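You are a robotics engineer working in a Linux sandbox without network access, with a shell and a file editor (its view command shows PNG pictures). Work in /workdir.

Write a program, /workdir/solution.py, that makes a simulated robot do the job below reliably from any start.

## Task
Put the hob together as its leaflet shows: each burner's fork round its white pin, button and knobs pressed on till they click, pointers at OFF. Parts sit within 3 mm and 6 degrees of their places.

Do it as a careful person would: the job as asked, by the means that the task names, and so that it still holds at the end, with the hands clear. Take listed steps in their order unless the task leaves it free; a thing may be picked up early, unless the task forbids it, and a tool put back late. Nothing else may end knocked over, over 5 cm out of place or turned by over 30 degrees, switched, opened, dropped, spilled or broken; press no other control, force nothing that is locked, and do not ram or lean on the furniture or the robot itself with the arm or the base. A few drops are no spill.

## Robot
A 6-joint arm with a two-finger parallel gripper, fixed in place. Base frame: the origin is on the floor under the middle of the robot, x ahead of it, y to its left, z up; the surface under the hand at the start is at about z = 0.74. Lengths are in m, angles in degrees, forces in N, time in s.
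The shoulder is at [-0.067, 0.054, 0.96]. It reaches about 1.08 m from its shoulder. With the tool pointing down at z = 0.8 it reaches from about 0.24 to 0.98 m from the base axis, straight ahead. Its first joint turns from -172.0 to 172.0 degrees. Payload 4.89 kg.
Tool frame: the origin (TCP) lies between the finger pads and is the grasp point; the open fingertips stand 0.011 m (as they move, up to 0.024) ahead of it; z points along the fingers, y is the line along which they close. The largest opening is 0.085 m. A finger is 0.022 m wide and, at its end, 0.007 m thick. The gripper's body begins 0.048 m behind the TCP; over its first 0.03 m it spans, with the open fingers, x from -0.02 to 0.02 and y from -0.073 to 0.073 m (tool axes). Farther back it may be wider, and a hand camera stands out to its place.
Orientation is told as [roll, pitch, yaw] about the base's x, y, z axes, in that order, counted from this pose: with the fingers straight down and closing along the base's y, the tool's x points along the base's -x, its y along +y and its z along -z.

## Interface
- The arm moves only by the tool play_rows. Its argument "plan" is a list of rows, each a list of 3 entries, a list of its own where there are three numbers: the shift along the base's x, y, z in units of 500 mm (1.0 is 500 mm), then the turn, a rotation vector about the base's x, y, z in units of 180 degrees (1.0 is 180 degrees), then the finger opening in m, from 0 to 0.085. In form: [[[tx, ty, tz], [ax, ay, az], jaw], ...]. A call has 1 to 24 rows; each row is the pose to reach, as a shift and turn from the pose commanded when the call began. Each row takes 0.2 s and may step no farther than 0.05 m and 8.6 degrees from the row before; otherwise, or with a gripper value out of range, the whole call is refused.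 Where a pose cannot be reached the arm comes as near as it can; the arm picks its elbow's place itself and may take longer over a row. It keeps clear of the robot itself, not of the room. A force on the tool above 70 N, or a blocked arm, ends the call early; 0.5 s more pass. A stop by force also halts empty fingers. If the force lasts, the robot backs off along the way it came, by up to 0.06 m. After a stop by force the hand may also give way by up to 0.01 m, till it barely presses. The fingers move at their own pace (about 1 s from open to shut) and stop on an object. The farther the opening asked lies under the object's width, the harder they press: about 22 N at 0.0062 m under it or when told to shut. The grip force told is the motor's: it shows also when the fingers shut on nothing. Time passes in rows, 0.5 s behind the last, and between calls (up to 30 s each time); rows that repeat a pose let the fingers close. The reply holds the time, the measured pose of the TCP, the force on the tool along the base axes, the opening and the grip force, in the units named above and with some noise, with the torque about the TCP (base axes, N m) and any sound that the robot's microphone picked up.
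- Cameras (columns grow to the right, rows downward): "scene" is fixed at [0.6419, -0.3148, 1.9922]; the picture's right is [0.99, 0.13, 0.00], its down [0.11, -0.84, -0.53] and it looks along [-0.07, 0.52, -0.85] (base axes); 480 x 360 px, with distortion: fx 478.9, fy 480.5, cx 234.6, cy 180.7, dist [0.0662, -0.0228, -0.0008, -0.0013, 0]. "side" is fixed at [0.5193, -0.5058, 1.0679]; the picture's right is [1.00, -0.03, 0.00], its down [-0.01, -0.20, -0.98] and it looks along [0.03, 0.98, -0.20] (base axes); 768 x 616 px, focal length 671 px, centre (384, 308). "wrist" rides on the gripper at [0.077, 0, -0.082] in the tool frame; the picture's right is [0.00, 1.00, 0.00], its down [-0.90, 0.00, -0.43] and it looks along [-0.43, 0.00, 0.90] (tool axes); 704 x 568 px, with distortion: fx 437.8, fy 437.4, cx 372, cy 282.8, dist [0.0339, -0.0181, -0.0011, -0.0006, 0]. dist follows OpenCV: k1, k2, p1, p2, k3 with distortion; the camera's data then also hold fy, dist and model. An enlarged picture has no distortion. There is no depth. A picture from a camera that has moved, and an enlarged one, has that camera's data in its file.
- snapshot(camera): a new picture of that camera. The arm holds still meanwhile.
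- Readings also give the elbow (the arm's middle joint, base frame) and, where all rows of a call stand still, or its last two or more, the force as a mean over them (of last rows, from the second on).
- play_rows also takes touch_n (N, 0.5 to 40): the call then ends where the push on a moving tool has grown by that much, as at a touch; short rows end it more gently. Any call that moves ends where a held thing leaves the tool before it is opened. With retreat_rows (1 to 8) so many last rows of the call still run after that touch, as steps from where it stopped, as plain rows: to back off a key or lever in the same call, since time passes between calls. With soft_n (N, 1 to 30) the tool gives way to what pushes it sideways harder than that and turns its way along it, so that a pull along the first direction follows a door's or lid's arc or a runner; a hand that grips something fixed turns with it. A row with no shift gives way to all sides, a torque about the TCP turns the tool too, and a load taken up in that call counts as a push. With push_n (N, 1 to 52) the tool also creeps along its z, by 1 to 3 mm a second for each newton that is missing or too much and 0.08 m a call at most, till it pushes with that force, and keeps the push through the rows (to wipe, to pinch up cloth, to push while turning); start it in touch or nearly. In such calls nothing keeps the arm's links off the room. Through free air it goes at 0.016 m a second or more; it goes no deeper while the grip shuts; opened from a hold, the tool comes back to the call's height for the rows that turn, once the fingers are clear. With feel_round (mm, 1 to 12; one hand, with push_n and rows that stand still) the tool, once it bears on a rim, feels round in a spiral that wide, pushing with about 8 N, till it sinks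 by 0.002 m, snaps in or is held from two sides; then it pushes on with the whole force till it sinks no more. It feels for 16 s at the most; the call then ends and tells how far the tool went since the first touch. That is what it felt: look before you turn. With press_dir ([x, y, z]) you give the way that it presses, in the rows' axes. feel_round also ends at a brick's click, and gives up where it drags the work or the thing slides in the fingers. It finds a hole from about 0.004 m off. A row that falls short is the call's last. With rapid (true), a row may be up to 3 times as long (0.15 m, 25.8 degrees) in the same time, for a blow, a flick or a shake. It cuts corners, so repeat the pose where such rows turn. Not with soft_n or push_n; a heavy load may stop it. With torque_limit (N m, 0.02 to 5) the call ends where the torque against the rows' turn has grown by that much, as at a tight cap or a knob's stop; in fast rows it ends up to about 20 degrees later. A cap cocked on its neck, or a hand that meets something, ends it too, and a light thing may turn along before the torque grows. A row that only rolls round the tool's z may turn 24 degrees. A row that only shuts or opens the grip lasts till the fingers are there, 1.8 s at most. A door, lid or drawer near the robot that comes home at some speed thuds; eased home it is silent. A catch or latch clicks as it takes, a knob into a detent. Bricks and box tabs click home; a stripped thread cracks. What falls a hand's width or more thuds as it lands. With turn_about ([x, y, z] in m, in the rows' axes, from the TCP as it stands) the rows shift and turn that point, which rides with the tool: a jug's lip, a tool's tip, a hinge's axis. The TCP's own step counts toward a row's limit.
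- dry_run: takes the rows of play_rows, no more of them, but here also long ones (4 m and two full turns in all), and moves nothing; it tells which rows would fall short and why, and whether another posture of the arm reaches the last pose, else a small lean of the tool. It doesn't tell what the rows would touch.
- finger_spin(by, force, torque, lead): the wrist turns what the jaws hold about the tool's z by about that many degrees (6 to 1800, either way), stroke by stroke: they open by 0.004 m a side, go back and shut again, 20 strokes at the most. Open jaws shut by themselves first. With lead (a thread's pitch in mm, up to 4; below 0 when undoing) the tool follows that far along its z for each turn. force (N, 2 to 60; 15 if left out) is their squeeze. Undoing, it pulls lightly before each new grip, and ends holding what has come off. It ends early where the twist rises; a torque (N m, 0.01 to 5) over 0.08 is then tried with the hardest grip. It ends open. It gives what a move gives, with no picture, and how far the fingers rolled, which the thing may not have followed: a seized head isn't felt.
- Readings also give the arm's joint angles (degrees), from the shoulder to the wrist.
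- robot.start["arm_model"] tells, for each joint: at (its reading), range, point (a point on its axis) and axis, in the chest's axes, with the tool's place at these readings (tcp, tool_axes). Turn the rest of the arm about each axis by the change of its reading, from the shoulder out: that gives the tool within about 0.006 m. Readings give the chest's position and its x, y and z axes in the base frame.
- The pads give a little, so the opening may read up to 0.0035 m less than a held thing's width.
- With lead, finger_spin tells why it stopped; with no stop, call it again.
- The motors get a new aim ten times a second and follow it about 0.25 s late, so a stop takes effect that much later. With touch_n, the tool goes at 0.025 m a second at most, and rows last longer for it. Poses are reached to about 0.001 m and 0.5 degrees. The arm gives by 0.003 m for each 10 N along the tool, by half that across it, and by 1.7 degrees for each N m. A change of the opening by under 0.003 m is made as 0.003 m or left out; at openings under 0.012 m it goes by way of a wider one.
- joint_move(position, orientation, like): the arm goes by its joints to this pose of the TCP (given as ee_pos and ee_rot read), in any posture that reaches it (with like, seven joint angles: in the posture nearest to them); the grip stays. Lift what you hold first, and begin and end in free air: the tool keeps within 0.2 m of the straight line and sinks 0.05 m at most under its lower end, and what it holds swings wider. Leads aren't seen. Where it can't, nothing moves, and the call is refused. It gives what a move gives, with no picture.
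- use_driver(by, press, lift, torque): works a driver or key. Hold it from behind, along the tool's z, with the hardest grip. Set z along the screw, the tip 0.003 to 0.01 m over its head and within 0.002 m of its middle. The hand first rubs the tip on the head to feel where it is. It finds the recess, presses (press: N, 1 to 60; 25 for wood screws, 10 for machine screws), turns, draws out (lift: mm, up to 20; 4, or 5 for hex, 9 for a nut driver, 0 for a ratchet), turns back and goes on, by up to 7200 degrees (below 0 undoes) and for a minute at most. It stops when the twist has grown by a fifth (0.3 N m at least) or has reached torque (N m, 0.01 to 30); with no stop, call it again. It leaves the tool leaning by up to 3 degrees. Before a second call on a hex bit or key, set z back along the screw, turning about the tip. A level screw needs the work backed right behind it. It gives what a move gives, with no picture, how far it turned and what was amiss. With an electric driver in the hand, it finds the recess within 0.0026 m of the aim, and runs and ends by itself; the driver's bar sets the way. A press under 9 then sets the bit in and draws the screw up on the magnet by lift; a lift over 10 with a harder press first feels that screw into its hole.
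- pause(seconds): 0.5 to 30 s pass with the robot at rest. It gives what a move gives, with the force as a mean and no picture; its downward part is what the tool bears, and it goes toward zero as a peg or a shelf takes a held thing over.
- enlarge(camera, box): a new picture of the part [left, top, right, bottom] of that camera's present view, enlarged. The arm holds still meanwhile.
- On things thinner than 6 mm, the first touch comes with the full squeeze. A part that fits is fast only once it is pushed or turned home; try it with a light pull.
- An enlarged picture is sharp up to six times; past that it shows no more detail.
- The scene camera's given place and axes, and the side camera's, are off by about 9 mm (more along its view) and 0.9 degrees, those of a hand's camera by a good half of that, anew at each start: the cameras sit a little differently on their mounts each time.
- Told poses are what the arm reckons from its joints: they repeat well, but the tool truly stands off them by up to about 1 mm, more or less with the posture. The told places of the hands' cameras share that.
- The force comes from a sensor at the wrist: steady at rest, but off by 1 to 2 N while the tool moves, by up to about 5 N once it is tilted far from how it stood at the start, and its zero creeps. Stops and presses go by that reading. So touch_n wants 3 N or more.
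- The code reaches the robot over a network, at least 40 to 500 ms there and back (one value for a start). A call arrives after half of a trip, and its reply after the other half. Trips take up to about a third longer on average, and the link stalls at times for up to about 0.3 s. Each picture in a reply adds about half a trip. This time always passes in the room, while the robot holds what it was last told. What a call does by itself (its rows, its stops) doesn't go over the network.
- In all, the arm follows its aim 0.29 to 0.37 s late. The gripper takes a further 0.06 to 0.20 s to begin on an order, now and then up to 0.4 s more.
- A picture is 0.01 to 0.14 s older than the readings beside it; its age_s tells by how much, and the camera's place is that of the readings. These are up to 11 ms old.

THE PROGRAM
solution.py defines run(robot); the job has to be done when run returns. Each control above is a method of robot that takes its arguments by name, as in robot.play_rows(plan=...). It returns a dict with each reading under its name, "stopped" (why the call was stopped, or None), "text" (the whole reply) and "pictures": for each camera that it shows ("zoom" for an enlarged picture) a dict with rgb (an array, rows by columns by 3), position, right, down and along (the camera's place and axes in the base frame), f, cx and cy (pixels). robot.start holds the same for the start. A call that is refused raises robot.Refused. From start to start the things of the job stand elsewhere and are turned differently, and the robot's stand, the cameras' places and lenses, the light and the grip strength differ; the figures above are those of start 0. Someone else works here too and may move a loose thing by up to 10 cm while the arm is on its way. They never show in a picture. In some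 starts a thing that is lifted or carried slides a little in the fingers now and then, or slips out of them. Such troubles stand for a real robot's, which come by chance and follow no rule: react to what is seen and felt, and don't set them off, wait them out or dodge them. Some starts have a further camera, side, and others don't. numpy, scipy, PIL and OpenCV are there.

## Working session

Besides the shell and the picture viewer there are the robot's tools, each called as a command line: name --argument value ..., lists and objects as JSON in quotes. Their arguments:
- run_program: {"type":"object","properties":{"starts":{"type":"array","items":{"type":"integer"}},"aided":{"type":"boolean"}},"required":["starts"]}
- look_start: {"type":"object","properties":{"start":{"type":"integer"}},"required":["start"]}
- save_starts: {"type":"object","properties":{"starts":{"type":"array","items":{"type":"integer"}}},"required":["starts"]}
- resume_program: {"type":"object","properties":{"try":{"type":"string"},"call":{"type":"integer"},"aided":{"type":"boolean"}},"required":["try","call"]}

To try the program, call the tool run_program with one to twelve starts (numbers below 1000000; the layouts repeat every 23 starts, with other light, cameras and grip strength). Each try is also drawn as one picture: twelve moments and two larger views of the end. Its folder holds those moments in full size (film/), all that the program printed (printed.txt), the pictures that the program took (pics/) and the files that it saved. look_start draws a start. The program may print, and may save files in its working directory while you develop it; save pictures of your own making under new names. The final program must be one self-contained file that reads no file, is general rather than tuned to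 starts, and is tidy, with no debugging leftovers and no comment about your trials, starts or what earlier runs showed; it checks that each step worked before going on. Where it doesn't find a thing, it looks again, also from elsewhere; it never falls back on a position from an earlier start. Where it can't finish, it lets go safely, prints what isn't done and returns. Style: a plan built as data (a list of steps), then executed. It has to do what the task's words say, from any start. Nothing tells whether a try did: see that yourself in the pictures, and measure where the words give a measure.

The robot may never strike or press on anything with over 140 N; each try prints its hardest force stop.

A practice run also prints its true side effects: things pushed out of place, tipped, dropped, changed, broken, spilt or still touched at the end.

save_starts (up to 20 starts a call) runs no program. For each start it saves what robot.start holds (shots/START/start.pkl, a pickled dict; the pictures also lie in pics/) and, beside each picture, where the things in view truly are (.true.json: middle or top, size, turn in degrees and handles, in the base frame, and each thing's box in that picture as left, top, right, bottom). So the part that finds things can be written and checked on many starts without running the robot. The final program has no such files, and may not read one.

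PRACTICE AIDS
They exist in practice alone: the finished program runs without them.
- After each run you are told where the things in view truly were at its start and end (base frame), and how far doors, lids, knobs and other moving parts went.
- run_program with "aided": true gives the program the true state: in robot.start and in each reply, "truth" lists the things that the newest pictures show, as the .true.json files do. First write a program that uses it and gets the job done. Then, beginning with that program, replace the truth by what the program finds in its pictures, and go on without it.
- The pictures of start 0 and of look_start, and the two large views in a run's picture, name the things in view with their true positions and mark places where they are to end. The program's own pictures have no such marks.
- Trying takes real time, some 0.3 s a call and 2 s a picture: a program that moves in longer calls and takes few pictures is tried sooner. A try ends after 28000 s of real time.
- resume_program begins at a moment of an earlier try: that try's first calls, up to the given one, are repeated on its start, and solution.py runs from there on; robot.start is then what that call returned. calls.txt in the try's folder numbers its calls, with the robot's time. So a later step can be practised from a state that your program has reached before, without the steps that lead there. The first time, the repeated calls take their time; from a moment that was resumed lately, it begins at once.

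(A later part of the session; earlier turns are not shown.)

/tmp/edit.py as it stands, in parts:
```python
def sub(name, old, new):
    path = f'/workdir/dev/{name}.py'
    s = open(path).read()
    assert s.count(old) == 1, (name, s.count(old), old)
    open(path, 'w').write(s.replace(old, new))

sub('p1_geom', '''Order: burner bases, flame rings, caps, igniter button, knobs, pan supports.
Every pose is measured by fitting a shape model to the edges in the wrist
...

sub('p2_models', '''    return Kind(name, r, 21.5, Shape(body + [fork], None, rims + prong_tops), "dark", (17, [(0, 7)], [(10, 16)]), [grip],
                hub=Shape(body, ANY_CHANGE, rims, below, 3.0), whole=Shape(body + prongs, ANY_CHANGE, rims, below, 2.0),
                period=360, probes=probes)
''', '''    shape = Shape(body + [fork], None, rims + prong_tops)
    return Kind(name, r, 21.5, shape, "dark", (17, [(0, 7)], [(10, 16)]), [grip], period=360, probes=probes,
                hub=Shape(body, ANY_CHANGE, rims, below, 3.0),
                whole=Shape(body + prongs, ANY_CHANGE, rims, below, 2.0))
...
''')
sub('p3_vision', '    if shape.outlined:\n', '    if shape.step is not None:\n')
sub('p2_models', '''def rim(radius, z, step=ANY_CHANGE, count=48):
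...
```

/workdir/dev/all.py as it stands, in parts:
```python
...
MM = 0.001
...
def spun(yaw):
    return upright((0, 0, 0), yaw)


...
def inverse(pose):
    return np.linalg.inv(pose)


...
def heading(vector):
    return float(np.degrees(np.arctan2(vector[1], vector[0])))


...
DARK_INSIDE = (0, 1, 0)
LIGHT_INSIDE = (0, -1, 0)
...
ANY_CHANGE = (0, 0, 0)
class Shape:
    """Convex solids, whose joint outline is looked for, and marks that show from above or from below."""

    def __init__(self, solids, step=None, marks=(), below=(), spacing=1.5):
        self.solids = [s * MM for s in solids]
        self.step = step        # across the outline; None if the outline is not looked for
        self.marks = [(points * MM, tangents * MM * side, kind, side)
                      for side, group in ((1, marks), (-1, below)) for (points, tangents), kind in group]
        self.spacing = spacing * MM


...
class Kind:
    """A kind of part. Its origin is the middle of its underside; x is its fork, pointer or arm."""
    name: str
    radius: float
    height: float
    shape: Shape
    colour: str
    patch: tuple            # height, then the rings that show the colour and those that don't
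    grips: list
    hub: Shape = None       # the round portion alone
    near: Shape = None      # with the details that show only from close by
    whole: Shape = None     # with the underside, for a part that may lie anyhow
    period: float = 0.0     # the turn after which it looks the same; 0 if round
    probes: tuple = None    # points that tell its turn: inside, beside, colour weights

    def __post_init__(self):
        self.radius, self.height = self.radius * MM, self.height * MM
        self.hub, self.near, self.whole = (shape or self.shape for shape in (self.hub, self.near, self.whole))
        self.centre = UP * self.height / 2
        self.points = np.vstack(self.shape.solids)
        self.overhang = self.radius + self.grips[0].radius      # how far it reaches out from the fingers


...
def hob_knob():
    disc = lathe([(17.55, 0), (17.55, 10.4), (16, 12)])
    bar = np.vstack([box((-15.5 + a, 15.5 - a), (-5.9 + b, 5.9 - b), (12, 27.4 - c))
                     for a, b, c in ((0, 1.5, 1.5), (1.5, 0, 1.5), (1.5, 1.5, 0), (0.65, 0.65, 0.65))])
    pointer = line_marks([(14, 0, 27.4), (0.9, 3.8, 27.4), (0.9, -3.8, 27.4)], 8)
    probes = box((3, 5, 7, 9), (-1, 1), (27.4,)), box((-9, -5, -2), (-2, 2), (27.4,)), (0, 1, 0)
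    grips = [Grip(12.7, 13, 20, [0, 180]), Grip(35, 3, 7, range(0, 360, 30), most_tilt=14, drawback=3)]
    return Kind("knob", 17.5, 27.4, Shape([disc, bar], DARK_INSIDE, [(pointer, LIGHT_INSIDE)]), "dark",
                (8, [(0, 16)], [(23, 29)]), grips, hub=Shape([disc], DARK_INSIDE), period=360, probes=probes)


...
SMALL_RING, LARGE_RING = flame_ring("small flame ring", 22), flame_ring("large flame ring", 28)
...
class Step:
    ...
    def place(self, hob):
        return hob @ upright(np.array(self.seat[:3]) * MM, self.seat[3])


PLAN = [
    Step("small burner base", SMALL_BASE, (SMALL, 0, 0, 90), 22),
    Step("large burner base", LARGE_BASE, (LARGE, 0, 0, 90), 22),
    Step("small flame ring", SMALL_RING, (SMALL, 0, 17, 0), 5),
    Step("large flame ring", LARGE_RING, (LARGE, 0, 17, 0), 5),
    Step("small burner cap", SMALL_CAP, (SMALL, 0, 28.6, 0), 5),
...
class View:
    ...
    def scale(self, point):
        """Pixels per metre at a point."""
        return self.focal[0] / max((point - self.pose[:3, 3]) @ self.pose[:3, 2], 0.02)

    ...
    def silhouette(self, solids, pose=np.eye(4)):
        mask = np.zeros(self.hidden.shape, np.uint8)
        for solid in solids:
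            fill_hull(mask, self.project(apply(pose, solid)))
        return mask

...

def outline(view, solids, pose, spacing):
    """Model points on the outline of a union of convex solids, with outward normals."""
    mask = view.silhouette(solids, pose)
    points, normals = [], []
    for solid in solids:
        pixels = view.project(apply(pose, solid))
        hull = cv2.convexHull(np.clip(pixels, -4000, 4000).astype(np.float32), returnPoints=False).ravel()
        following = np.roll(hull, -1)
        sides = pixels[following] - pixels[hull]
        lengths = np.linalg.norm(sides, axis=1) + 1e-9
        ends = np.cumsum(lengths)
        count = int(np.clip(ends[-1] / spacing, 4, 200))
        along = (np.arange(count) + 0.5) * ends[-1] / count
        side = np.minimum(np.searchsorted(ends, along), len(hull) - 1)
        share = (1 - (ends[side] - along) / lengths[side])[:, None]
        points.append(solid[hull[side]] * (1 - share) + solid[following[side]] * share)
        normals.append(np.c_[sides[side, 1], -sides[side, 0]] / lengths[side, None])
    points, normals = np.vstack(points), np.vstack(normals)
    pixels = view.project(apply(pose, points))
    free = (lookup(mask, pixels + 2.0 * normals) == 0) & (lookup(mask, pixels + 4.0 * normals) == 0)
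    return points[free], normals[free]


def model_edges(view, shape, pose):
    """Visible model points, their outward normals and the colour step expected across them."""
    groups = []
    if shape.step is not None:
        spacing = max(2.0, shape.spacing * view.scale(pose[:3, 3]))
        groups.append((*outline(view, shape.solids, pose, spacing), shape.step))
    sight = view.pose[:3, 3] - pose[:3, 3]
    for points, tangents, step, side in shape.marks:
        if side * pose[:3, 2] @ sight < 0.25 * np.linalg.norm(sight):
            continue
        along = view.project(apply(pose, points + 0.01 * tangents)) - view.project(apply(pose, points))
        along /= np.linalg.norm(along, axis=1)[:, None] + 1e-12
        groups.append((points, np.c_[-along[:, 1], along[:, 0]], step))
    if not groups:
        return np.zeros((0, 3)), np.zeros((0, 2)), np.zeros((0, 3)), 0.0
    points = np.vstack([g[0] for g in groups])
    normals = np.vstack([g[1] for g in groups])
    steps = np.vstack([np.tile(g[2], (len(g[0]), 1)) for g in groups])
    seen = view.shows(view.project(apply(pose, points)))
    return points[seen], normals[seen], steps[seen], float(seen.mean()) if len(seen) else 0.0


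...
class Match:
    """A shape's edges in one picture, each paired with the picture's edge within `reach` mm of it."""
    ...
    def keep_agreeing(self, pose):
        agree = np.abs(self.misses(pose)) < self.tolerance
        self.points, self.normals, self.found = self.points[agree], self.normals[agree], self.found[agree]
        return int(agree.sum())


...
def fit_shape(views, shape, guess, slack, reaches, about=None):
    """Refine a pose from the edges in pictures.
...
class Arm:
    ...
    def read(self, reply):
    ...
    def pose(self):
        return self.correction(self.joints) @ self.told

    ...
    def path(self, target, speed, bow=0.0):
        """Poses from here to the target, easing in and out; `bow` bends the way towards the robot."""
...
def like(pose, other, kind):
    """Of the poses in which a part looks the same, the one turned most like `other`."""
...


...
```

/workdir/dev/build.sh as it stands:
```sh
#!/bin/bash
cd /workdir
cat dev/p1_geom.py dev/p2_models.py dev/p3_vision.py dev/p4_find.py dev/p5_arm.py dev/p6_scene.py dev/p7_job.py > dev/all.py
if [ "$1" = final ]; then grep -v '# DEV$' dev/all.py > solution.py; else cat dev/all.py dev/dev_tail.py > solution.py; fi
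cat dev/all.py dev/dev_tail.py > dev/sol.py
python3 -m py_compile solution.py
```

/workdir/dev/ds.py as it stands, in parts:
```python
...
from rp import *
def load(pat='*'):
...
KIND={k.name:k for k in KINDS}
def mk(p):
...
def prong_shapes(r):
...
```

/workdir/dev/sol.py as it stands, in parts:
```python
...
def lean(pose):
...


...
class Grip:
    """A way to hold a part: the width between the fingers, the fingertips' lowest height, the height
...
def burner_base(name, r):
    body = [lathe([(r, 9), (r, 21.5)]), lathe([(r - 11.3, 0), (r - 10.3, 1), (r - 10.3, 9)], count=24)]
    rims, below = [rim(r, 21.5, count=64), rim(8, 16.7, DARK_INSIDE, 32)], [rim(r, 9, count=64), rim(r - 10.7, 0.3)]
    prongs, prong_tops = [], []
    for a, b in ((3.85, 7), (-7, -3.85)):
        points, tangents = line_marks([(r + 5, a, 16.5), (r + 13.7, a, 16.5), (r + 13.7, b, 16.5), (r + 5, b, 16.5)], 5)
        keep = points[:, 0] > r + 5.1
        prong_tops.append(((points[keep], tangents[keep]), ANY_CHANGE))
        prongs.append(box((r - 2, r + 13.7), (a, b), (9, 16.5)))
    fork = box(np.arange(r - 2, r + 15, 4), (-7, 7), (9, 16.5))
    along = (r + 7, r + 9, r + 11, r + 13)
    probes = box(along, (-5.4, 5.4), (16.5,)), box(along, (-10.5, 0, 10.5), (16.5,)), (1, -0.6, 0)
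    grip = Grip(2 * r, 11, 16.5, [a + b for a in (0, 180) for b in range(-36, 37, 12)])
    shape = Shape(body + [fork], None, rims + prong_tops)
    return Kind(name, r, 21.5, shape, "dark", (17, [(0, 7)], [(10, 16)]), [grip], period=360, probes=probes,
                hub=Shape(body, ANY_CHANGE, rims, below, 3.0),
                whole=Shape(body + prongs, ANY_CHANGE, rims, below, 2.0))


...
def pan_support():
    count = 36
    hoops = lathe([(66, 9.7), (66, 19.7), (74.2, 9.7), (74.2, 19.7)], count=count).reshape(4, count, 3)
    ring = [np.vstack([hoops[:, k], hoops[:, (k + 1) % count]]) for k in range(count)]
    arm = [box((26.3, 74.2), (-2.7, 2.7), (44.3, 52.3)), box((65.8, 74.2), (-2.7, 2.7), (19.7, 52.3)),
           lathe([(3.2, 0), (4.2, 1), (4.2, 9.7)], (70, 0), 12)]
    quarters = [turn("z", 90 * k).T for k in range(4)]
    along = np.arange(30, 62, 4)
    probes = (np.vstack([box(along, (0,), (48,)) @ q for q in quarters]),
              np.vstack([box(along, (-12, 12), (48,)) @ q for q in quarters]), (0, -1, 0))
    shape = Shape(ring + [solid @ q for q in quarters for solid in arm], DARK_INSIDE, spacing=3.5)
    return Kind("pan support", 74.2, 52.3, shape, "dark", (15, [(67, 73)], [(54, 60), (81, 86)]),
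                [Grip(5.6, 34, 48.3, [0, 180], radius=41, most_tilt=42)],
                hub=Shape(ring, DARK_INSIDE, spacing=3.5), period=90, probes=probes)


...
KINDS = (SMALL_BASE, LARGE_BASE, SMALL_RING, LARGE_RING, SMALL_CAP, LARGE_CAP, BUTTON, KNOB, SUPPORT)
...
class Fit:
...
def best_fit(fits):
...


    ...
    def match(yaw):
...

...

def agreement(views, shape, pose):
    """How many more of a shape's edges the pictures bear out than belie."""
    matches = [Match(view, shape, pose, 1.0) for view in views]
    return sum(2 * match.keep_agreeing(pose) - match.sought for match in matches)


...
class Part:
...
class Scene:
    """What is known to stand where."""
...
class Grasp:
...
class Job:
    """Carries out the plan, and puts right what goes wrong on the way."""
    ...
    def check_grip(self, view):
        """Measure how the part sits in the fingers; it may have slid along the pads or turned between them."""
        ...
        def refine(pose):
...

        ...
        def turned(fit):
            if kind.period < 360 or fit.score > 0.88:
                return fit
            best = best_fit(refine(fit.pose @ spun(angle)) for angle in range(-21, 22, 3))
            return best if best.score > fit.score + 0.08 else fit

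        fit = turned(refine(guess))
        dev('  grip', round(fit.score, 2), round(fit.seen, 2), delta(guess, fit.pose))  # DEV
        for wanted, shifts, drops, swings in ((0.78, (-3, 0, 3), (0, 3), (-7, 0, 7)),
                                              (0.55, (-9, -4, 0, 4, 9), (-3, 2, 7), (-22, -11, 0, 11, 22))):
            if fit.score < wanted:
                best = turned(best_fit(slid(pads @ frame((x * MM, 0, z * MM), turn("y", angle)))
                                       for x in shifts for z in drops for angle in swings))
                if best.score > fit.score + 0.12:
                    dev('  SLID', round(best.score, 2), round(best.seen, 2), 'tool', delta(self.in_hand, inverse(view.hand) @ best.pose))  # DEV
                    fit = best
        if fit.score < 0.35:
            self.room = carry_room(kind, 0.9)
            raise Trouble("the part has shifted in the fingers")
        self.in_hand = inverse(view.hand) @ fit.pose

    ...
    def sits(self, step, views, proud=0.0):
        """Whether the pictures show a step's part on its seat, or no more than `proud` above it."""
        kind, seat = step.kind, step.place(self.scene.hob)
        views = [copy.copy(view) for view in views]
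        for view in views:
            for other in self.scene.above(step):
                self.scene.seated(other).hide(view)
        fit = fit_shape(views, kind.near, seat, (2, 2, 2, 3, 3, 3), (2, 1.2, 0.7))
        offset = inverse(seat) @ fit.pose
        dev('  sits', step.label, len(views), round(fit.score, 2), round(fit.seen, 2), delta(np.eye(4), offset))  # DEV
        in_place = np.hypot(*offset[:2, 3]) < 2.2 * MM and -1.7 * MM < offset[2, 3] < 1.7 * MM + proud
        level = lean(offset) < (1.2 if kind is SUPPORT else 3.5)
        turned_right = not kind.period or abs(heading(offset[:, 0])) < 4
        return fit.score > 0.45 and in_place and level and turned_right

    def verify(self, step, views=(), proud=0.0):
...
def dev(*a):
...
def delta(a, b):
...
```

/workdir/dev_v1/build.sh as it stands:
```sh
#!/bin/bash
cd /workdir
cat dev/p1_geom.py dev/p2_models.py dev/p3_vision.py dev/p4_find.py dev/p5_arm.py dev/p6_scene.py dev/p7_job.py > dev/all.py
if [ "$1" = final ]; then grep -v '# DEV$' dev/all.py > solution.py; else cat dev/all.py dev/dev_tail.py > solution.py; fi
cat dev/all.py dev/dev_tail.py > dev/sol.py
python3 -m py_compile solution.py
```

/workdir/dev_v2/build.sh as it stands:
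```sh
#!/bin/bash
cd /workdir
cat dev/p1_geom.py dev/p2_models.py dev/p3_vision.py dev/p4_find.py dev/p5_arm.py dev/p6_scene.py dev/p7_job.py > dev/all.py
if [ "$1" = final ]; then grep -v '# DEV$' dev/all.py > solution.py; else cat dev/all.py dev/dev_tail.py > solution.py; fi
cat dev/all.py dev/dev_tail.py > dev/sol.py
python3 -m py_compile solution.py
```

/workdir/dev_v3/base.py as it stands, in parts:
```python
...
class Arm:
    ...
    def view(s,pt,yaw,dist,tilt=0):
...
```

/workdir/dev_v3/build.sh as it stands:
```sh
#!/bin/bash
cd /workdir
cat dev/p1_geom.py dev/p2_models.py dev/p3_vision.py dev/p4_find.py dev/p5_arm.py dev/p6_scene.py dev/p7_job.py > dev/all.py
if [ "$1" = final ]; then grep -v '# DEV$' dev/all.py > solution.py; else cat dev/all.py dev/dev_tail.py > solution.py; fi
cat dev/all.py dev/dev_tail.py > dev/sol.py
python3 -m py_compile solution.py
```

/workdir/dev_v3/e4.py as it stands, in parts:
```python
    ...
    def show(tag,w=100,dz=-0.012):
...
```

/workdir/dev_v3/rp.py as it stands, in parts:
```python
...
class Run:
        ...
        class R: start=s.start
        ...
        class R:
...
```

View /tmp/a.png

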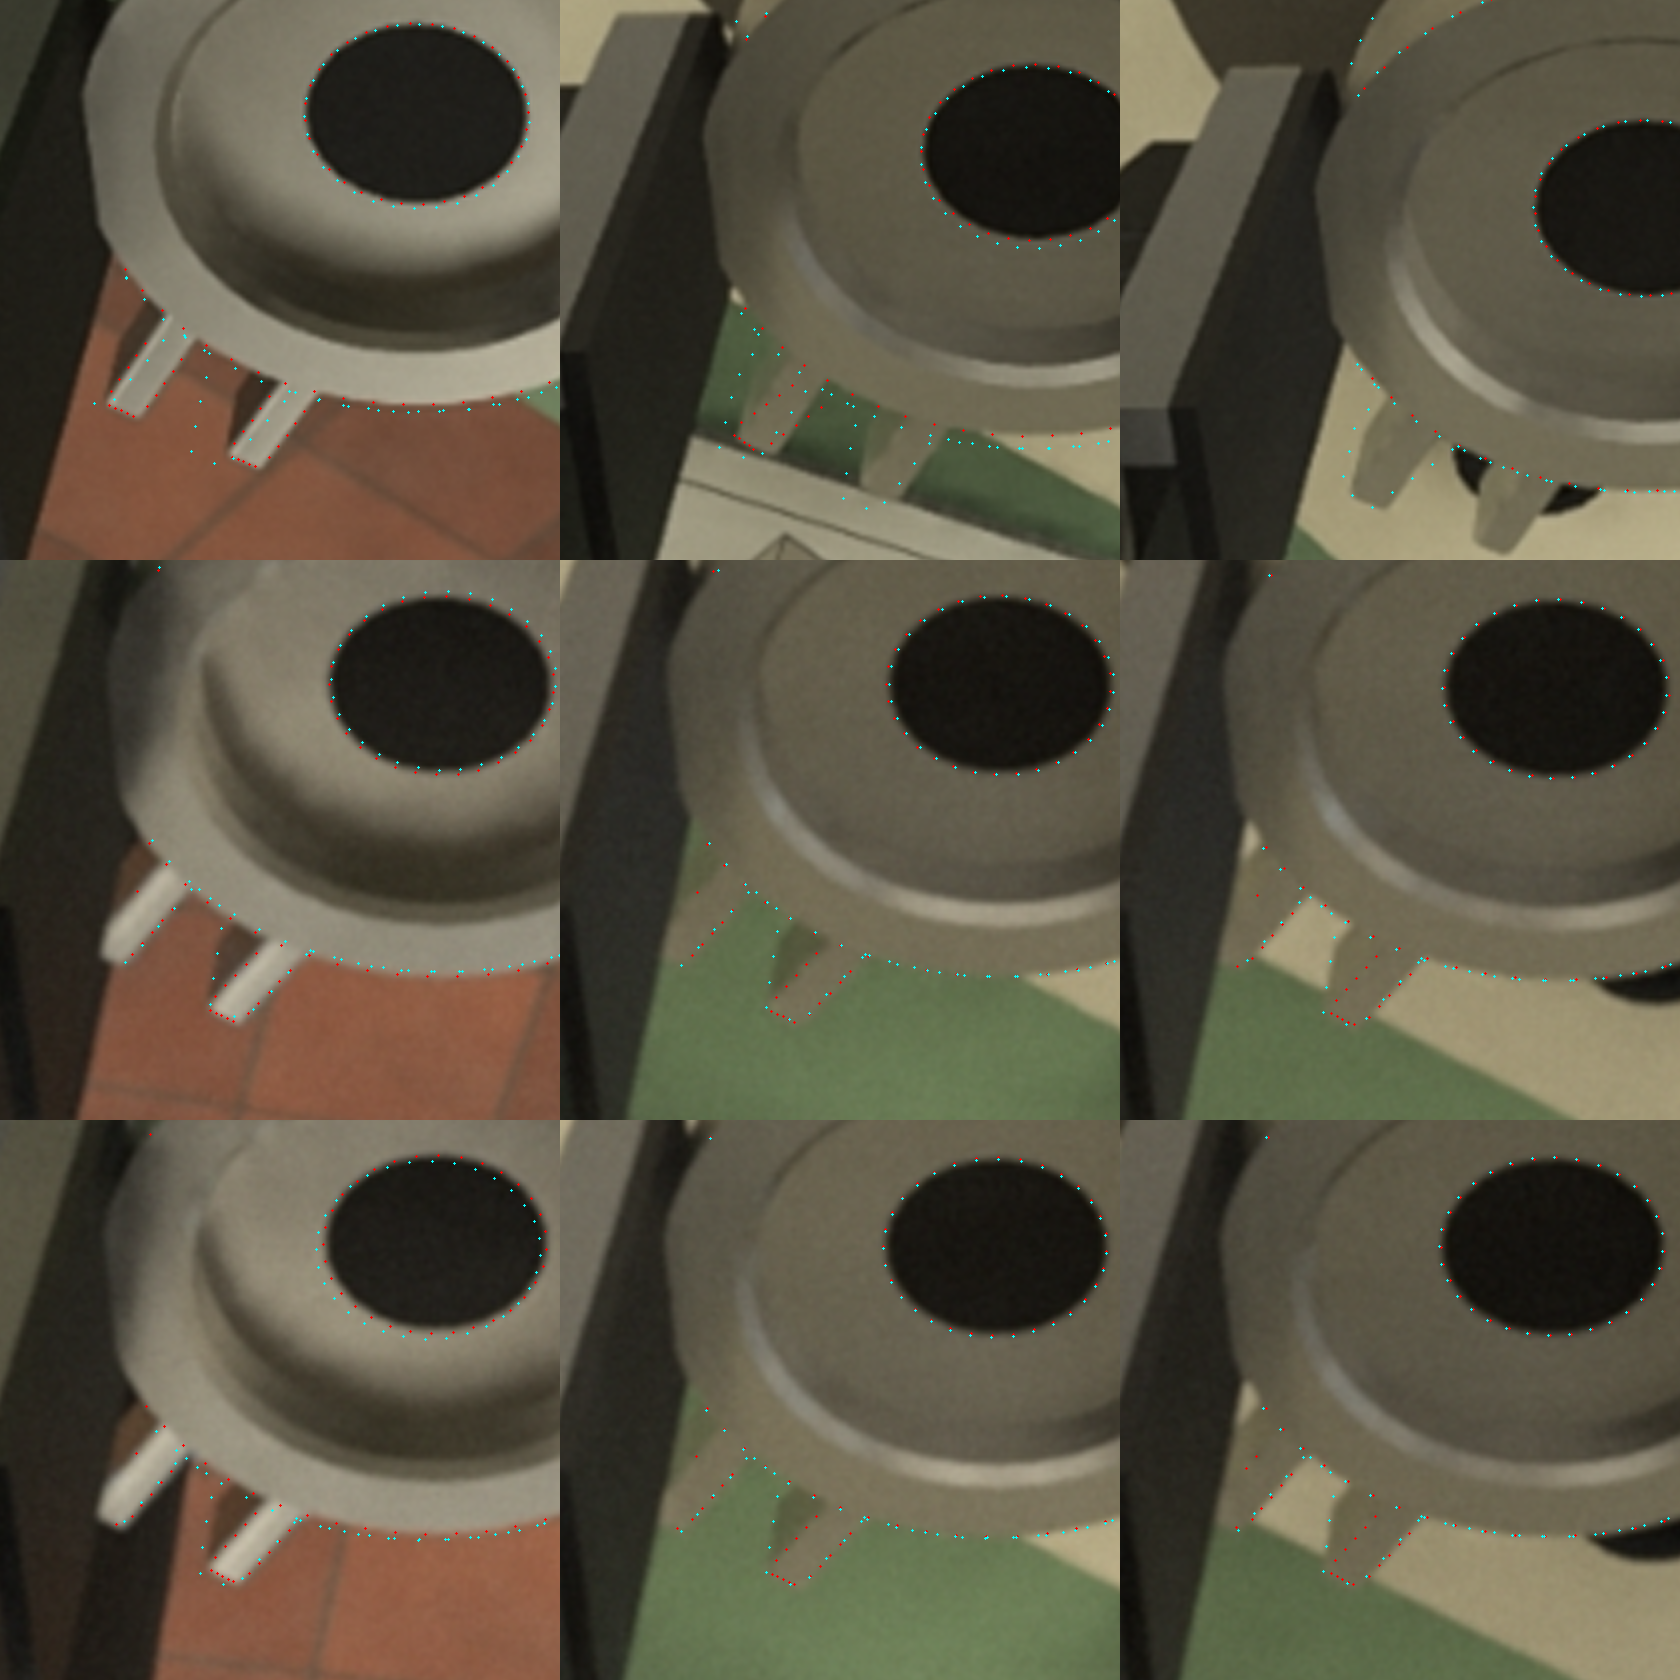

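```bash
cd /workdir; cat > /tmp/edit2.py <<'E'
exec(open('/tmp/edit.py').read().split("sub('p1_geom'")[0])
sub('p2_models', '''    """Convex solids, whose joint outline is looked for, and marks that show from above or from below."""

    def __init__(self, solids, step=None, marks=(), below=(), spacing=1.5):
        self.solids = [s * MM for s in solids]
''', '''    """Convex solids, whose joint outline is looked for, and marks that show from above or from below.

    The solids in `rest` belong to the part too, but their own outline is not looked for."""

    def __init__(self, solids, step=None, marks=(), below=(), spacing=1.5, rest=()):
        self.solids, self.rest = [s * MM for s in solids], [s * MM for s in rest]
''')
sub('p2_models', '''    period: float = 0.0 ''', '''    pointer: Shape = None   # the fork or pointer alone
    period: float = 0.0 ''')
sub('p2_models', '''                hub=Shape(body, ANY_CHANGE, rims, below, 3.0),
''', '''                hub=Shape(body, ANY_CHANGE, rims, below, 3.0),
                near=Shape(prongs, ANY_CHANGE, rims + prong_tops, rest=body),
                pointer=Shape(prongs, ANY_CHANGE, prong_tops, spacing=0.8, rest=body),
''')
sub('p2_models', '''hub=Shape([disc], DARK_INSIDE), period=360, probes=probes)''', '''period=360, probes=probes,
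                hub=Shape([disc], DARK_INSIDE), pointer=Shape([], None, [(pointer, LIGHT_INSIDE)]))''')
sub('p3_vision', '''def outline(view, solids, pose, spacing):
    """Model points on the outline of a union of convex solids, with outward normals."""
    mask = view.silhouette(solids, pose)
    points, normals = [], []
    for solid in solids:
''', '''def outline(view, shape, pose):
    """Model points on a shape's outline, with outward normals."""
    mask = view.silhouette(shape.solids + shape.rest, pose)
    spacing = max(2.0, shape.spacing * view.scale(pose[:3, 3]))
    points, normals = [], []
    for solid in shape.solids:
''')
sub('p3_vision', '''        spacing = max(2.0, shape.spacing * view.scale(pose[:3, 3]))
        groups.append((*outline(view, shape.solids, pose, spacing), shape.step))
''', '''        groups.append((*outline(view, shape, pose), shape.step))
''')
E
python3 /tmp/edit2.py; dev/build.sh; cat > /tmp/t2.py <<'E'
import sys; sys.path.insert(0,'/workdir/dev')
from ds import *
from multiprocessing import Pool
A=np.arange(-30,30.1,1)
def prof(views,k,pose,A):
    c=[];n=[]
    for a in A:
        p=pose@spun(a); ms=[Match(v,k.pointer,p,1.0) for v in views]
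        n.append(sum(m.sought for m in ms)); c.append(sum(m.keep_agreeing(p) for m in ms))
    return np.array(c),np.array(n)
def one(e):
    k=KIND[e['kind']]; v=mk(e['view']); pose=v.hand@(e['after'] if e['after'] is not None else e['before'])
    c,n=prof([v],k,pose,A); i=c.argmax(); far=abs(A-A[i])>3
    return (e['run'][5:],e['view']['n'],k.name[:5],round(heading((inverse(v.hand)@pose)[:,0])),A[i],c[i],n[i],c[far].max(),A[far][c[far].argmax()],c[30])
es=[e for e in load() if e['what']=='grip' and KIND[e['kind']].pointer]
with Pool(2) as p: R=p.map(one,es)
pickle.dump(R,open('/tmp/R.pkl','wb'))
for kn in ('small','large','knob'):
    r=[x for x in R if x[2]==kn]; a=np.array([x[4:] for x in r],float)
    print(kn,len(r),'peak angle hist',dict(zip(*np.unique(a[:,0],return_counts=True))))
    print('  peak count pct',np.percentile(a[:,1],[0,5,25,50,100]),'share',np.percentile(a[:,1]/a[:,2],[0,5,25,50,100]).round(2),'second/peak',np.percentile(a[:,3]/a[:,1],[50,75,95,100]).round(2))
    for x in r:
        if abs(x[4])>2 or x[7]>0.75*x[5] or x[0].startswith('022'): print('   ',*x)
E
OMP_NUM_THREADS=1 python3 /tmp/t2.py
```

```text
small 101 peak angle hist {np.float64(-1.0): np.int64(3), np.float64(0.0): np.int64(81), np.float64(1.0): np.int64(14), np.float64(6.0): np.int64(1), np.float64(19.0): np.int64(2)}
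  peak count pct [ 25.  31.  47.  54. 112.] share [0.4  0.46 0.68 0.82 1.  ] second/peak [0.45 0.58 0.74 0.93]
    012_start18 58 small -180 1.0 32 68 25 -5.0 23
    012_start18 78 small -180 1.0 29 68 24 19.0 28
    012_start18 158 small 179 1.0 27 68 25 7.0 25
    012_start18 178 small 180 0.0 29 69 25 7.0 29
    020_start32 37 small -142 6.0 57 75 38 0.0 38
    022_start43 35 small -149 0.0 71 76 24 17.0 71
    022_start43 38 small -132 19.0 42 74 26 12.0 6
    022_start43 40 small -114 19.0 25 40 12 27.0 1
    022_start45 35 small -144 0.0 50 54 25 18.0 50
    022_start45 38 small -144 0.0 46 54 18 18.0 46
    022_start45 40 small -144 0.0 38 55 22 10.0 38
large 81 peak angle hist {np.float64(-1.0): np.int64(7), np.float64(0.0): np.int64(73), np.float64(1.0): np.int64(1)}
  peak count pct [ 29.  39.  49.  59. 118.] share [0.45 0.57 0.71 0.83 0.99] second/peak [0.46 0.56 0.77 0.82]
    012_start15 58 large 180 0.0 39 68 32 -20.0 39
    012_start17 53 large 169 1.0 47 68 36 16.0 34
    012_start17 55 large 169 0.0 39 68 31 -15.0 39
    012_start20 58 large 180 0.0 40 58 33 -5.0 40
    012_start24 54 large -180 -1.0 29 64 22 -29.0 23
    020_start29 56 large 180 0.0 49 69 37 -16.0 49
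    023_start43 81 large 179 0.0 36 61 29 10.0 36
knob 154 peak angle hist {np.float64(-2.0): np.int64(3), np.float64(-1.0): np.int64(113), np.float64(0.0): np.int64(28), np.float64(1.0): np.int64(8), np.float64(15.0): np.int64(1), np.float64(16.0): np.int64(1)}
  peak count pct [ 9. 17. 24. 24. 24.] share [0.38 0.71 1.   1.   1.  ] second/peak [0.58 0.62 0.68 0.92]
    012_start15 172 knob 180 0.0 12 24 11 -18.0 12
    012_start22 171 knob -180 -1.0 15 24 12 -17.0 15
    020_start23 222 knob -60 0.0 17 24 13 4.0 17
    020_start23 224 knob -60 0.0 17 24 13 4.0 17
    020_start29 189 knob 0 16.0 9 24 8 0.0 8
    020_start29 191 knob 0 15.0 10 24 7 0.0 7
```

```bash
cd /workdir; cat > /tmp/t3.py <<'E'
import sys; sys.path.insert(0,'/workdir/dev')
from ds import *
from multiprocessing import Pool
A=np.arange(-180,180,1.5)
def prof(views,k,pose,A):
    c=[];n=[]
    for a in A:
        p=pose@spun(a); ms=[Match(v,k.pointer,p,1.0) for v in views]
        n.append(sum(m.sought for m in ms)); c.append(sum(m.keep_agreeing(p) for m in ms))
    return np.array(c),np.array(n)
def one(e):
    step=PLAN[e['step']]; k=step.kind; vs=[mk(p) for p in e['views']]; seat=step.place(e['hob'])
    fit=fit_shape(vs,k.near,seat,(2,2,2,3,3,3),(2,1.2,0.7))
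    pose=like(fit.pose,seat,SMALL_RING)
    c,n=prof(vs,k,pose,A); i=c.argmax(); far=abs(A-A[i])>4.6; near=abs(A)<3.1
    return (e['run'][5:],e['views'][-1]['n'],k.name[:5],len(vs),A[i],c[i],n[i],c[far].max(),A[far][c[far].argmax()],c[near].max(),round(fit.score,2),round(heading((inverse(seat)@fit.pose)[:,0]),1))
es=[e for e in load() if e['what']=='sits' and PLAN[e['step']].kind.pointer]
with Pool(2) as p: R=p.map(one,es)
for kn in ('small','large','knob'):
  for nv in (2,3):
    r=[x for x in R if x[2]==kn and x[3]==nv]; a=np.array([x[4:] for x in r],float)
    if not r: continue
    print(kn,nv,len(r),'peak angle hist',{float(k):int(v) for k,v in zip(*np.unique(a[:,0],return_counts=True))})
    print('  peak count pct',np.percentile(a[:,1],[0,5,25,50,100]),'share',np.percentile(a[:,1]/a[:,2],[0,5,25,50,100]).round(2),'second/peak',np.percentile(a[:,3]/a[:,1],[50,75,95,100]).round(2),'score',a[:,6].min(),'yaw',a[:,7].min(),a[:,7].max())
    for x in r:
        if abs(x[4])>2 or x[7]>0.85*x[5] or x[0].startswith('022'): print('   ',*x)
E
time OMP_NUM_THREADS=1 python3 /tmp/t3.py
```

```text
small 2 29 peak angle hist {0.0: 25, 1.5: 1, 3.0: 1, 21.0: 1, 31.5: 1}
  peak count pct [ 98.  109.2 126.  146.  196. ] share [0.5  0.56 0.64 0.72 0.89] second/peak [0.43 0.47 0.65 0.67] score 0.54 yaw -0.5 2.9
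    022_start43 47 small 2 31.5 148 185 64 25.5 35 0.56 0.9
    022_start45 47 small 2 21.0 174 202 65 27.0 57 0.54 1.5
    023_start45 64 small 2 3.0 146 203 58 -4.5 146 0.82 2.9
small 3 4 peak angle hist {0.0: 4}
  peak count pct [128.   128.75 131.75 140.5  155.  ] share [0.66 0.67 0.69 0.76 0.86] second/peak [0.51 0.57 0.6  0.61] score 0.78 yaw -0.2 0.6
large 2 27 peak angle hist {0.0: 27}
  peak count pct [ 98.  121.3 133.  139.  180. ] share [0.44 0.67 0.72 0.75 0.88] second/peak [0.4  0.43 0.47 0.62] score 0.76 yaw -0.5 0.4
large 3 3 peak angle hist {0.0: 3}
  peak count pct [156.  156.7 159.5 163.  172. ] share [0.74 0.75 0.79 0.83 0.87] second/peak [0.46 0.49 0.51 0.52] score 0.86 yaw -0.3 -0.1
knob 2 56 peak angle hist {-1.5: 4, 0.0: 39, 1.5: 12, 3.0: 1}
  peak count pct [32. 34. 40. 46. 48.] share [0.67 0.72 0.83 0.98 1.  ] second/peak [0.46 0.48 0.67 0.8 ] score 0.66 yaw -2.2 1.6
    020_start33 201 knob 2 3.0 34 48 25 -3.0 34 0.81 -0.5
knob 3 48 peak angle hist {-1.5: 10, 0.0: 28, 1.5: 10}
  peak count pct [45.   46.35 56.75 65.5  72.  ] share [0.78 0.83 0.9  0.96 1.  ] second/peak [0.64 0.7  0.79 0.83] score 0.8 yaw -1.5 1.5
real	1m22.863s
user	2m26.274s
sys	0m1.531s
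```

```bash
cd /workdir; cat > /tmp/edit3.py <<'E'
exec(open('/tmp/edit.py').read().split("sub('p1_geom'")[0])
sub('p2_models', '''    pointer: Shape = None   # the fork or pointer alone''', '''    pointer: Shape = None   # the fork, pointer or arms alone''')
sub('p2_models', '''    grip = Grip(2 * r, 11, 16.5, [a + b for a in (0, 180) for b in range(-36, 37, 12)])
''', '''    grips = [Grip(2 * r, 11, 16.5, [a + b for a in (0, 180) for b in range(-24, 25, 12)]),
             Grip(2 * r, 11, 16.5, [a + b for a in (0, 180) for b in (-36, 36)], drawback=2)]
''')
sub('p2_models', '''[(10, 16)]), [grip], period=360''', '''[(10, 16)]), grips, period=360''')
sub('p2_models', '''    shape = Shape(ring + [solid @ q for q in quarters for solid in arm], DARK_INSIDE, spacing=3.5)
''', '''    arms = [solid @ q for q in quarters for solid in arm]
    shape = Shape(ring + arms, DARK_INSIDE, spacing=3.5)
''')
sub('p2_models', '''most_tilt=42)],
                hub=Shape(ring, DARK_INSIDE, spacing=3.5), period=90, probes=probes)''', '''most_tilt=42)], period=90, probes=probes,
                hub=Shape(ring, DARK_INSIDE, spacing=3.5), pointer=Shape(arms, DARK_INSIDE, spacing=3.5, rest=ring))''')
sub('p4_find', '''def agreement(views, shape, pose):
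    """How many more of a shape's edges the pictures bear out than belie."""
    matches = [Match(view, shape, pose, 1.0) for view in views]
    return sum(2 * match.keep_agreeing(pose) - match.sought for match in matches)
''', '''def tally(views, shape, pose):
    """How many of a shape's edges the pictures bear out, and how many they ought to show."""
    matches = [Match(view, shape, pose, 1.0) for view in views]
    return sum(match.keep_agreeing(pose) for match in matches), sum(match.sought for match in matches)


def agreement(views, shape, pose):
    """How many more of a shape's edges the pictures bear out than belie."""
    found, sought = tally(views, shape, pose)
    return 2 * found - sought


def measure_turn(views, kind, pose, span):
    """The turn from a pose, up to `span` either way, at which the fork, pointer or arms show best.

    Also whether they show there clearly, and much better than in the pose itself."""
    steps = int(span / 1.2)
    angles = sorted(1.2 * np.arange(-steps, steps + 1), key=abs)
    found, sought = np.array([tally(views, kind.pointer, pose @ spun(angle)) for angle in angles]).T
    return angles[found.argmax()], found.max() > max(0.45 * sought.max(), 1.3 * found[0])
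''')
sub('p7_job', '''            if kind.period < 360 or fit.score > 0.88:
                return fit
            best = best_fit(refine(fit.pose @ spun(angle)) for angle in range(-21, 22, 3))
            return best if best.score > fit.score + 0.08 else fit
''', '''            angle, clear = measure_turn([view], kind, fit.pose, 30) if kind.period == 360 else (0, False)
            return refine(fit.pose @ spun(angle)) if clear else fit
''')
sub('p7_job', '''                if best.score > fit.score + 0.12:
''', '''                if best.score > fit.score + 0.12 and best.score * best.seen > fit.score * fit.seen:
''')
sub('p7_job', '''        dev('  sits', step.label, len(views), round(fit.score, 2), round(fit.seen, 2), delta(np.eye(4), offset))  # DEV
''', '''        askew = 0.0
        if kind.pointer:
            askew = heading(offset[:, 0]) + measure_turn(views, kind, fit.pose, kind.period / 2)[0]
        dev('  sits', step.label, len(views), round(fit.score, 2), round(fit.seen, 2), delta(np.eye(4), offset), 'askew', round(askew, 1))  # DEV
''')
sub('p7_job', '''        turned_right = not kind.period or abs(heading(offset[:, 0])) < 4
        return fit.score > 0.45 and in_place and level and turned_right
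''', '''        return fit.score > 0.45 and in_place and level and abs(askew) < 4.5
''')
E
python3 /tmp/edit3.py; dev/build.sh; cat > dev/t_ds.py <<'E'
import sys,types; sys.path.insert(0,'/workdir/dev')
from ds import *
import sol
from multiprocessing import Pool
LOG=[]
sol.dev=lambda *a:LOG.append(' '.join(map(str,a)))
def one(e):
    LOG.clear(); j=Job.__new__(Job)
    if e['what']=='grip':
        k=KIND[e['kind']]; v=mk(e['view']); j.in_hand=e['before']; j.grasp=Grasp(Part(k,np.eye(4)),grip=types.SimpleNamespace(width=e['width']))
        try: j.check_grip(v)
        except Trouble: return ('grip',e['run'][5:],e['view']['n'],k.name,'TROUBLE' if e['after'] is not None else None,0,list(LOG))
        if e['after'] is None: return ('grip',e['run'][5:],e['view']['n'],k.name,'was trouble',0,list(LOG))
        d=inverse(e['after'])@j.in_hand
        bad=np.linalg.norm(d[:3,3])>0.0008 or lean(d)>1.5 or (k.period and abs(heading(d[:,0]))>1.3)
        return ('grip',e['run'][5:],e['view']['n'],k.name,delta(np.eye(4),d) if bad else None,float(LOG[0].split()[1]),list(LOG))
    j.scene=Scene(np.zeros(3),e['hob']); j.scene.fitted=[PLAN[i] for i in e['fitted']]
    ok=j.sits(PLAN[e['step']],[mk(p) for p in e['views']],*e['args'])
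    return ('sits',e['run'][5:],e['views'][-1]['n'],PLAN[e['step']].kind.name,None if ok==e['ok'] else f'now {ok}',float(LOG[0].split()[-1]),list(LOG))
es=load(sys.argv[1] if len(sys.argv)>1 else '*')
with Pool(2) as p: R=p.map(one,es,8)
print(len(R))
for r in R:
    if r[4]: print(*r)
for w in ('grip','sits'):
    for k in KINDS:
        a=[r[5] for r in R if r[0]==w and r[3]==k.name]
        print(w,k.name,len(a),np.percentile(a,[0,2,10,50,98,100]))
E
time OMP_NUM_THREADS=1 python3 dev/t_ds.py
```

```text
1324
grip 012_start18 58 small burner base d(1.2 0.2 -0.6 | 0.3 -13.5 0.8) 0.43 ['  grip 0.43 0.86 d(-1.2 0.1 -0.3 | -0.1 0.3 -0.3)', '  SLID 0.62 0.87 tool d(-0.6 1.2 1.0 | -0.4 -13.2 -0.5)']
grip 012_start18 78 small burner base d(-0.2 -0.1 0.7 | -0.2 -12.3 1.0) 0.46 ['  grip 0.46 0.86 d(-1.4 0.5 -0.3 | 0.1 0.1 -0.4)', '  SLID 0.63 0.87 tool d(0.8 1.2 -0.5 | 0.2 -12.2 -0.5)']
grip 012_start18 98 small burner base d(-0.7 0.0 1.3 | -0.0 -11.8 0.7) 0.52 ['  grip 0.52 0.86 d(-0.4 0.4 -0.0 | 0.1 0.1 -0.2)', '  SLID 0.65 0.87 tool d(0.8 0.6 -1.3 | -0.1 -11.8 -0.4)']
grip 012_start18 158 small burner base d(-0.3 0.1 0.8 | 0.1 -12.2 0.3) 0.49 ['  grip 0.49 0.86 d(-0.4 0.4 -0.0 | -0.0 0.1 -0.0)', '  SLID 0.65 0.87 tool d(0.3 0.7 -0.8 | -0.3 -12.1 -0.4)']
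grip 012_start18 198 small burner base d(-1.3 0.0 1.7 | 0.1 -11.5 0.8) 0.52 ['  grip 0.52 0.86 d(-0.8 0.4 -0.0 | 0.1 0.0 -0.3)', '  SLID 0.67 0.86 tool d(1.5 0.9 -1.7 | -0.2 -11.5 -0.5)']
grip 012_start18 218 small burner base d(-1.0 0.0 1.4 | -0.1 -11.7 0.5) 0.52 ['  grip 0.52 0.86 d(-1.1 0.6 -0.1 | 0.2 0.0 0.1)', '  SLID 0.64 0.87 tool d(1.3 1.2 -1.3 | -0.1 -11.8 -0.7)']
grip 012_start18 238 small burner base d(-0.7 0.1 1.2 | -0.1 -12.0 0.3) 0.51 ['  grip 0.51 0.86 d(-0.7 0.5 -0.0 | 0.1 0.1 0.4)', '  SLID 0.67 0.87 tool d(0.9 0.9 -1.1 | -0.1 -11.9 -0.7)']
grip 012_start18 258 small burner base d(-0.2 0.2 0.7 | 0.1 -12.4 0.6) 0.5 ['  grip 0.5 0.86 d(-0.2 -0.0 -0.1 | 0.0 0.2 -0.1)', '  SLID 0.64 0.87 tool d(0.4 0.3 -0.6 | -0.3 -12.2 -0.4)']
grip 012_start18 318 small burner base d(-0.5 -0.0 1.0 | 0.1 -12.0 0.9) 0.53 ['  grip 0.53 0.86 d(-1.1 0.7 -0.1 | -0.0 0.1 -0.7)', '  SLID 0.65 0.87 tool d(0.8 1.2 -0.9 | -0.1 -11.9 -0.1)']
grip 020_start27 176 knob d(0.0 -0.0 0.0 | -0.4 -0.2 -1.7) 0.87 ['  grip 0.87 0.51 d(0.0 0.1 -0.2 | -0.1 0.1 -0.1)']
grip 020_start28 208 knob d(-0.1 -0.1 -0.0 | 0.2 0.4 1.5) 0.82 ['  grip 0.82 0.56 d(1.0 0.3 0.0 | -0.5 -0.2 -0.0)']
grip 020_start32 37 small burner base d(0.2 -0.0 0.0 | -0.1 -0.3 6.2) 0.93 ['  grip 0.93 0.87 d(0.1 -0.2 -0.7 | -0.7 -0.4 4.0)']
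grip 020_start35 197 knob d(-0.0 -0.0 0.1 | 0.4 -0.3 1.6) 0.85 ['  grip 0.85 0.56 d(0.1 0.0 -0.2 | -0.1 0.0 0.0)']
grip 022_start43 38 small burner base d(0.8 1.0 -1.3 | 0.8 -0.6 18.4) 0.67 ['  grip 0.67 0.87 d(0.1 -0.1 -0.4 | -0.9 -0.0 2.0)', '  SLID 0.95 0.87 tool d(-0.8 0.0 2.1 | -0.1 0.8 -2.0)']
grip 022_start43 40 small burner base d(0.2 0.1 -0.1 | 0.0 -0.4 36.8) 0.92 ['  grip 0.92 0.87 d(-0.1 0.3 -0.4 | 0.1 -0.0 18.6)']
sits 022_start43 47 small burner base now False 32.1 ['  sits small burner base 2 0.56 1.0 d(-0.5 -0.5 0.7 | -1.2 0.3 0.9) askew 32.1']
sits 022_start45 47 small burner base now False 20.7 ['  sits small burner base 2 0.54 1.0 d(-0.2 -0.4 0.6 | -0.0 -0.5 1.5) askew 20.7']
grip small burner base 101 [0.22 0.43 0.52 0.92 0.99 0.99]
grip large burner base 81 [0.79 0.8  0.86 0.94 0.98 0.98]
grip small flame ring 76 [0.31 0.78 0.83 0.89 0.96 0.98]
grip large flame ring 78 [0.06 0.76 0.85 0.89 0.98 0.99]
grip small burner cap 75 [0.8  0.82 0.87 0.97 1.   1.  ]
grip large burner cap 75 [0.25 0.81 0.9  0.97 1.   1.  ]
grip igniter button 75 [0.88 0.91 0.95 1.   1.   1.  ]
grip knob 154 [0.12 0.72 0.85 0.94 0.99 1.  ]
grip pan support 143 [0.09 0.47 0.69 0.81 0.92 0.94]
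sits small burner base 33 [-0.5  -0.31 -0.1   0.2  24.8  32.1 ]
sits large burner base 30 [-0.5  -0.44 -0.3  -0.1   0.4   0.4 ]
sits small flame ring 28 [0. 0. 0. 0. 0. 0.]
sits large flame ring 26 [0. 0. 0. 0. 0. 0.]
sits small burner cap 50 [0. 0. 0. 0. 0. 0.]
sits large burner cap 50 [0. 0. 0. 0. 0. 0.]
sits igniter button 53 [0. 0. 0. 0. 0. 0.]
sits knob 104 [-2.   -1.49 -1.    0.3   1.79  3.1 ]
sits pan support 92 [-0.5 -0.4 -0.3  0.   0.4  0.5]
real	4m52.828s
user	9m19.246s
sys	0m4.761s
```

```bash
cd /workdir; cat > dev/x_yaw.py <<'E'


_push, _fit_on = Job.push_home, Job.fit_on
_N = {}


def _fit2(job, step):
    k = PLAN.index(step); _N[k] = _N.get(k, 0) + 1
    _fit_on(job, step)


def _push2(job, step, seat):
    k = PLAN.index(step); first = _N[k] == 1
    wrong = {0: 24, 1: -22, 7: 15, 9: 17}
    if k in wrong and first:
        dev('FAULT yaw')
        seat = seat @ spun(wrong[k] * (1 if job.scene.hob[1, 3] > 0.68 else -1))
    return _push(job, step, seat)


Job.push_home, Job.fit_on = _push2, _fit2
E
dev/build.sh; cat dev/x_yaw.py >> solution.py; python3 -m py_compile solution.py && echo ok
```

```text
ok
```

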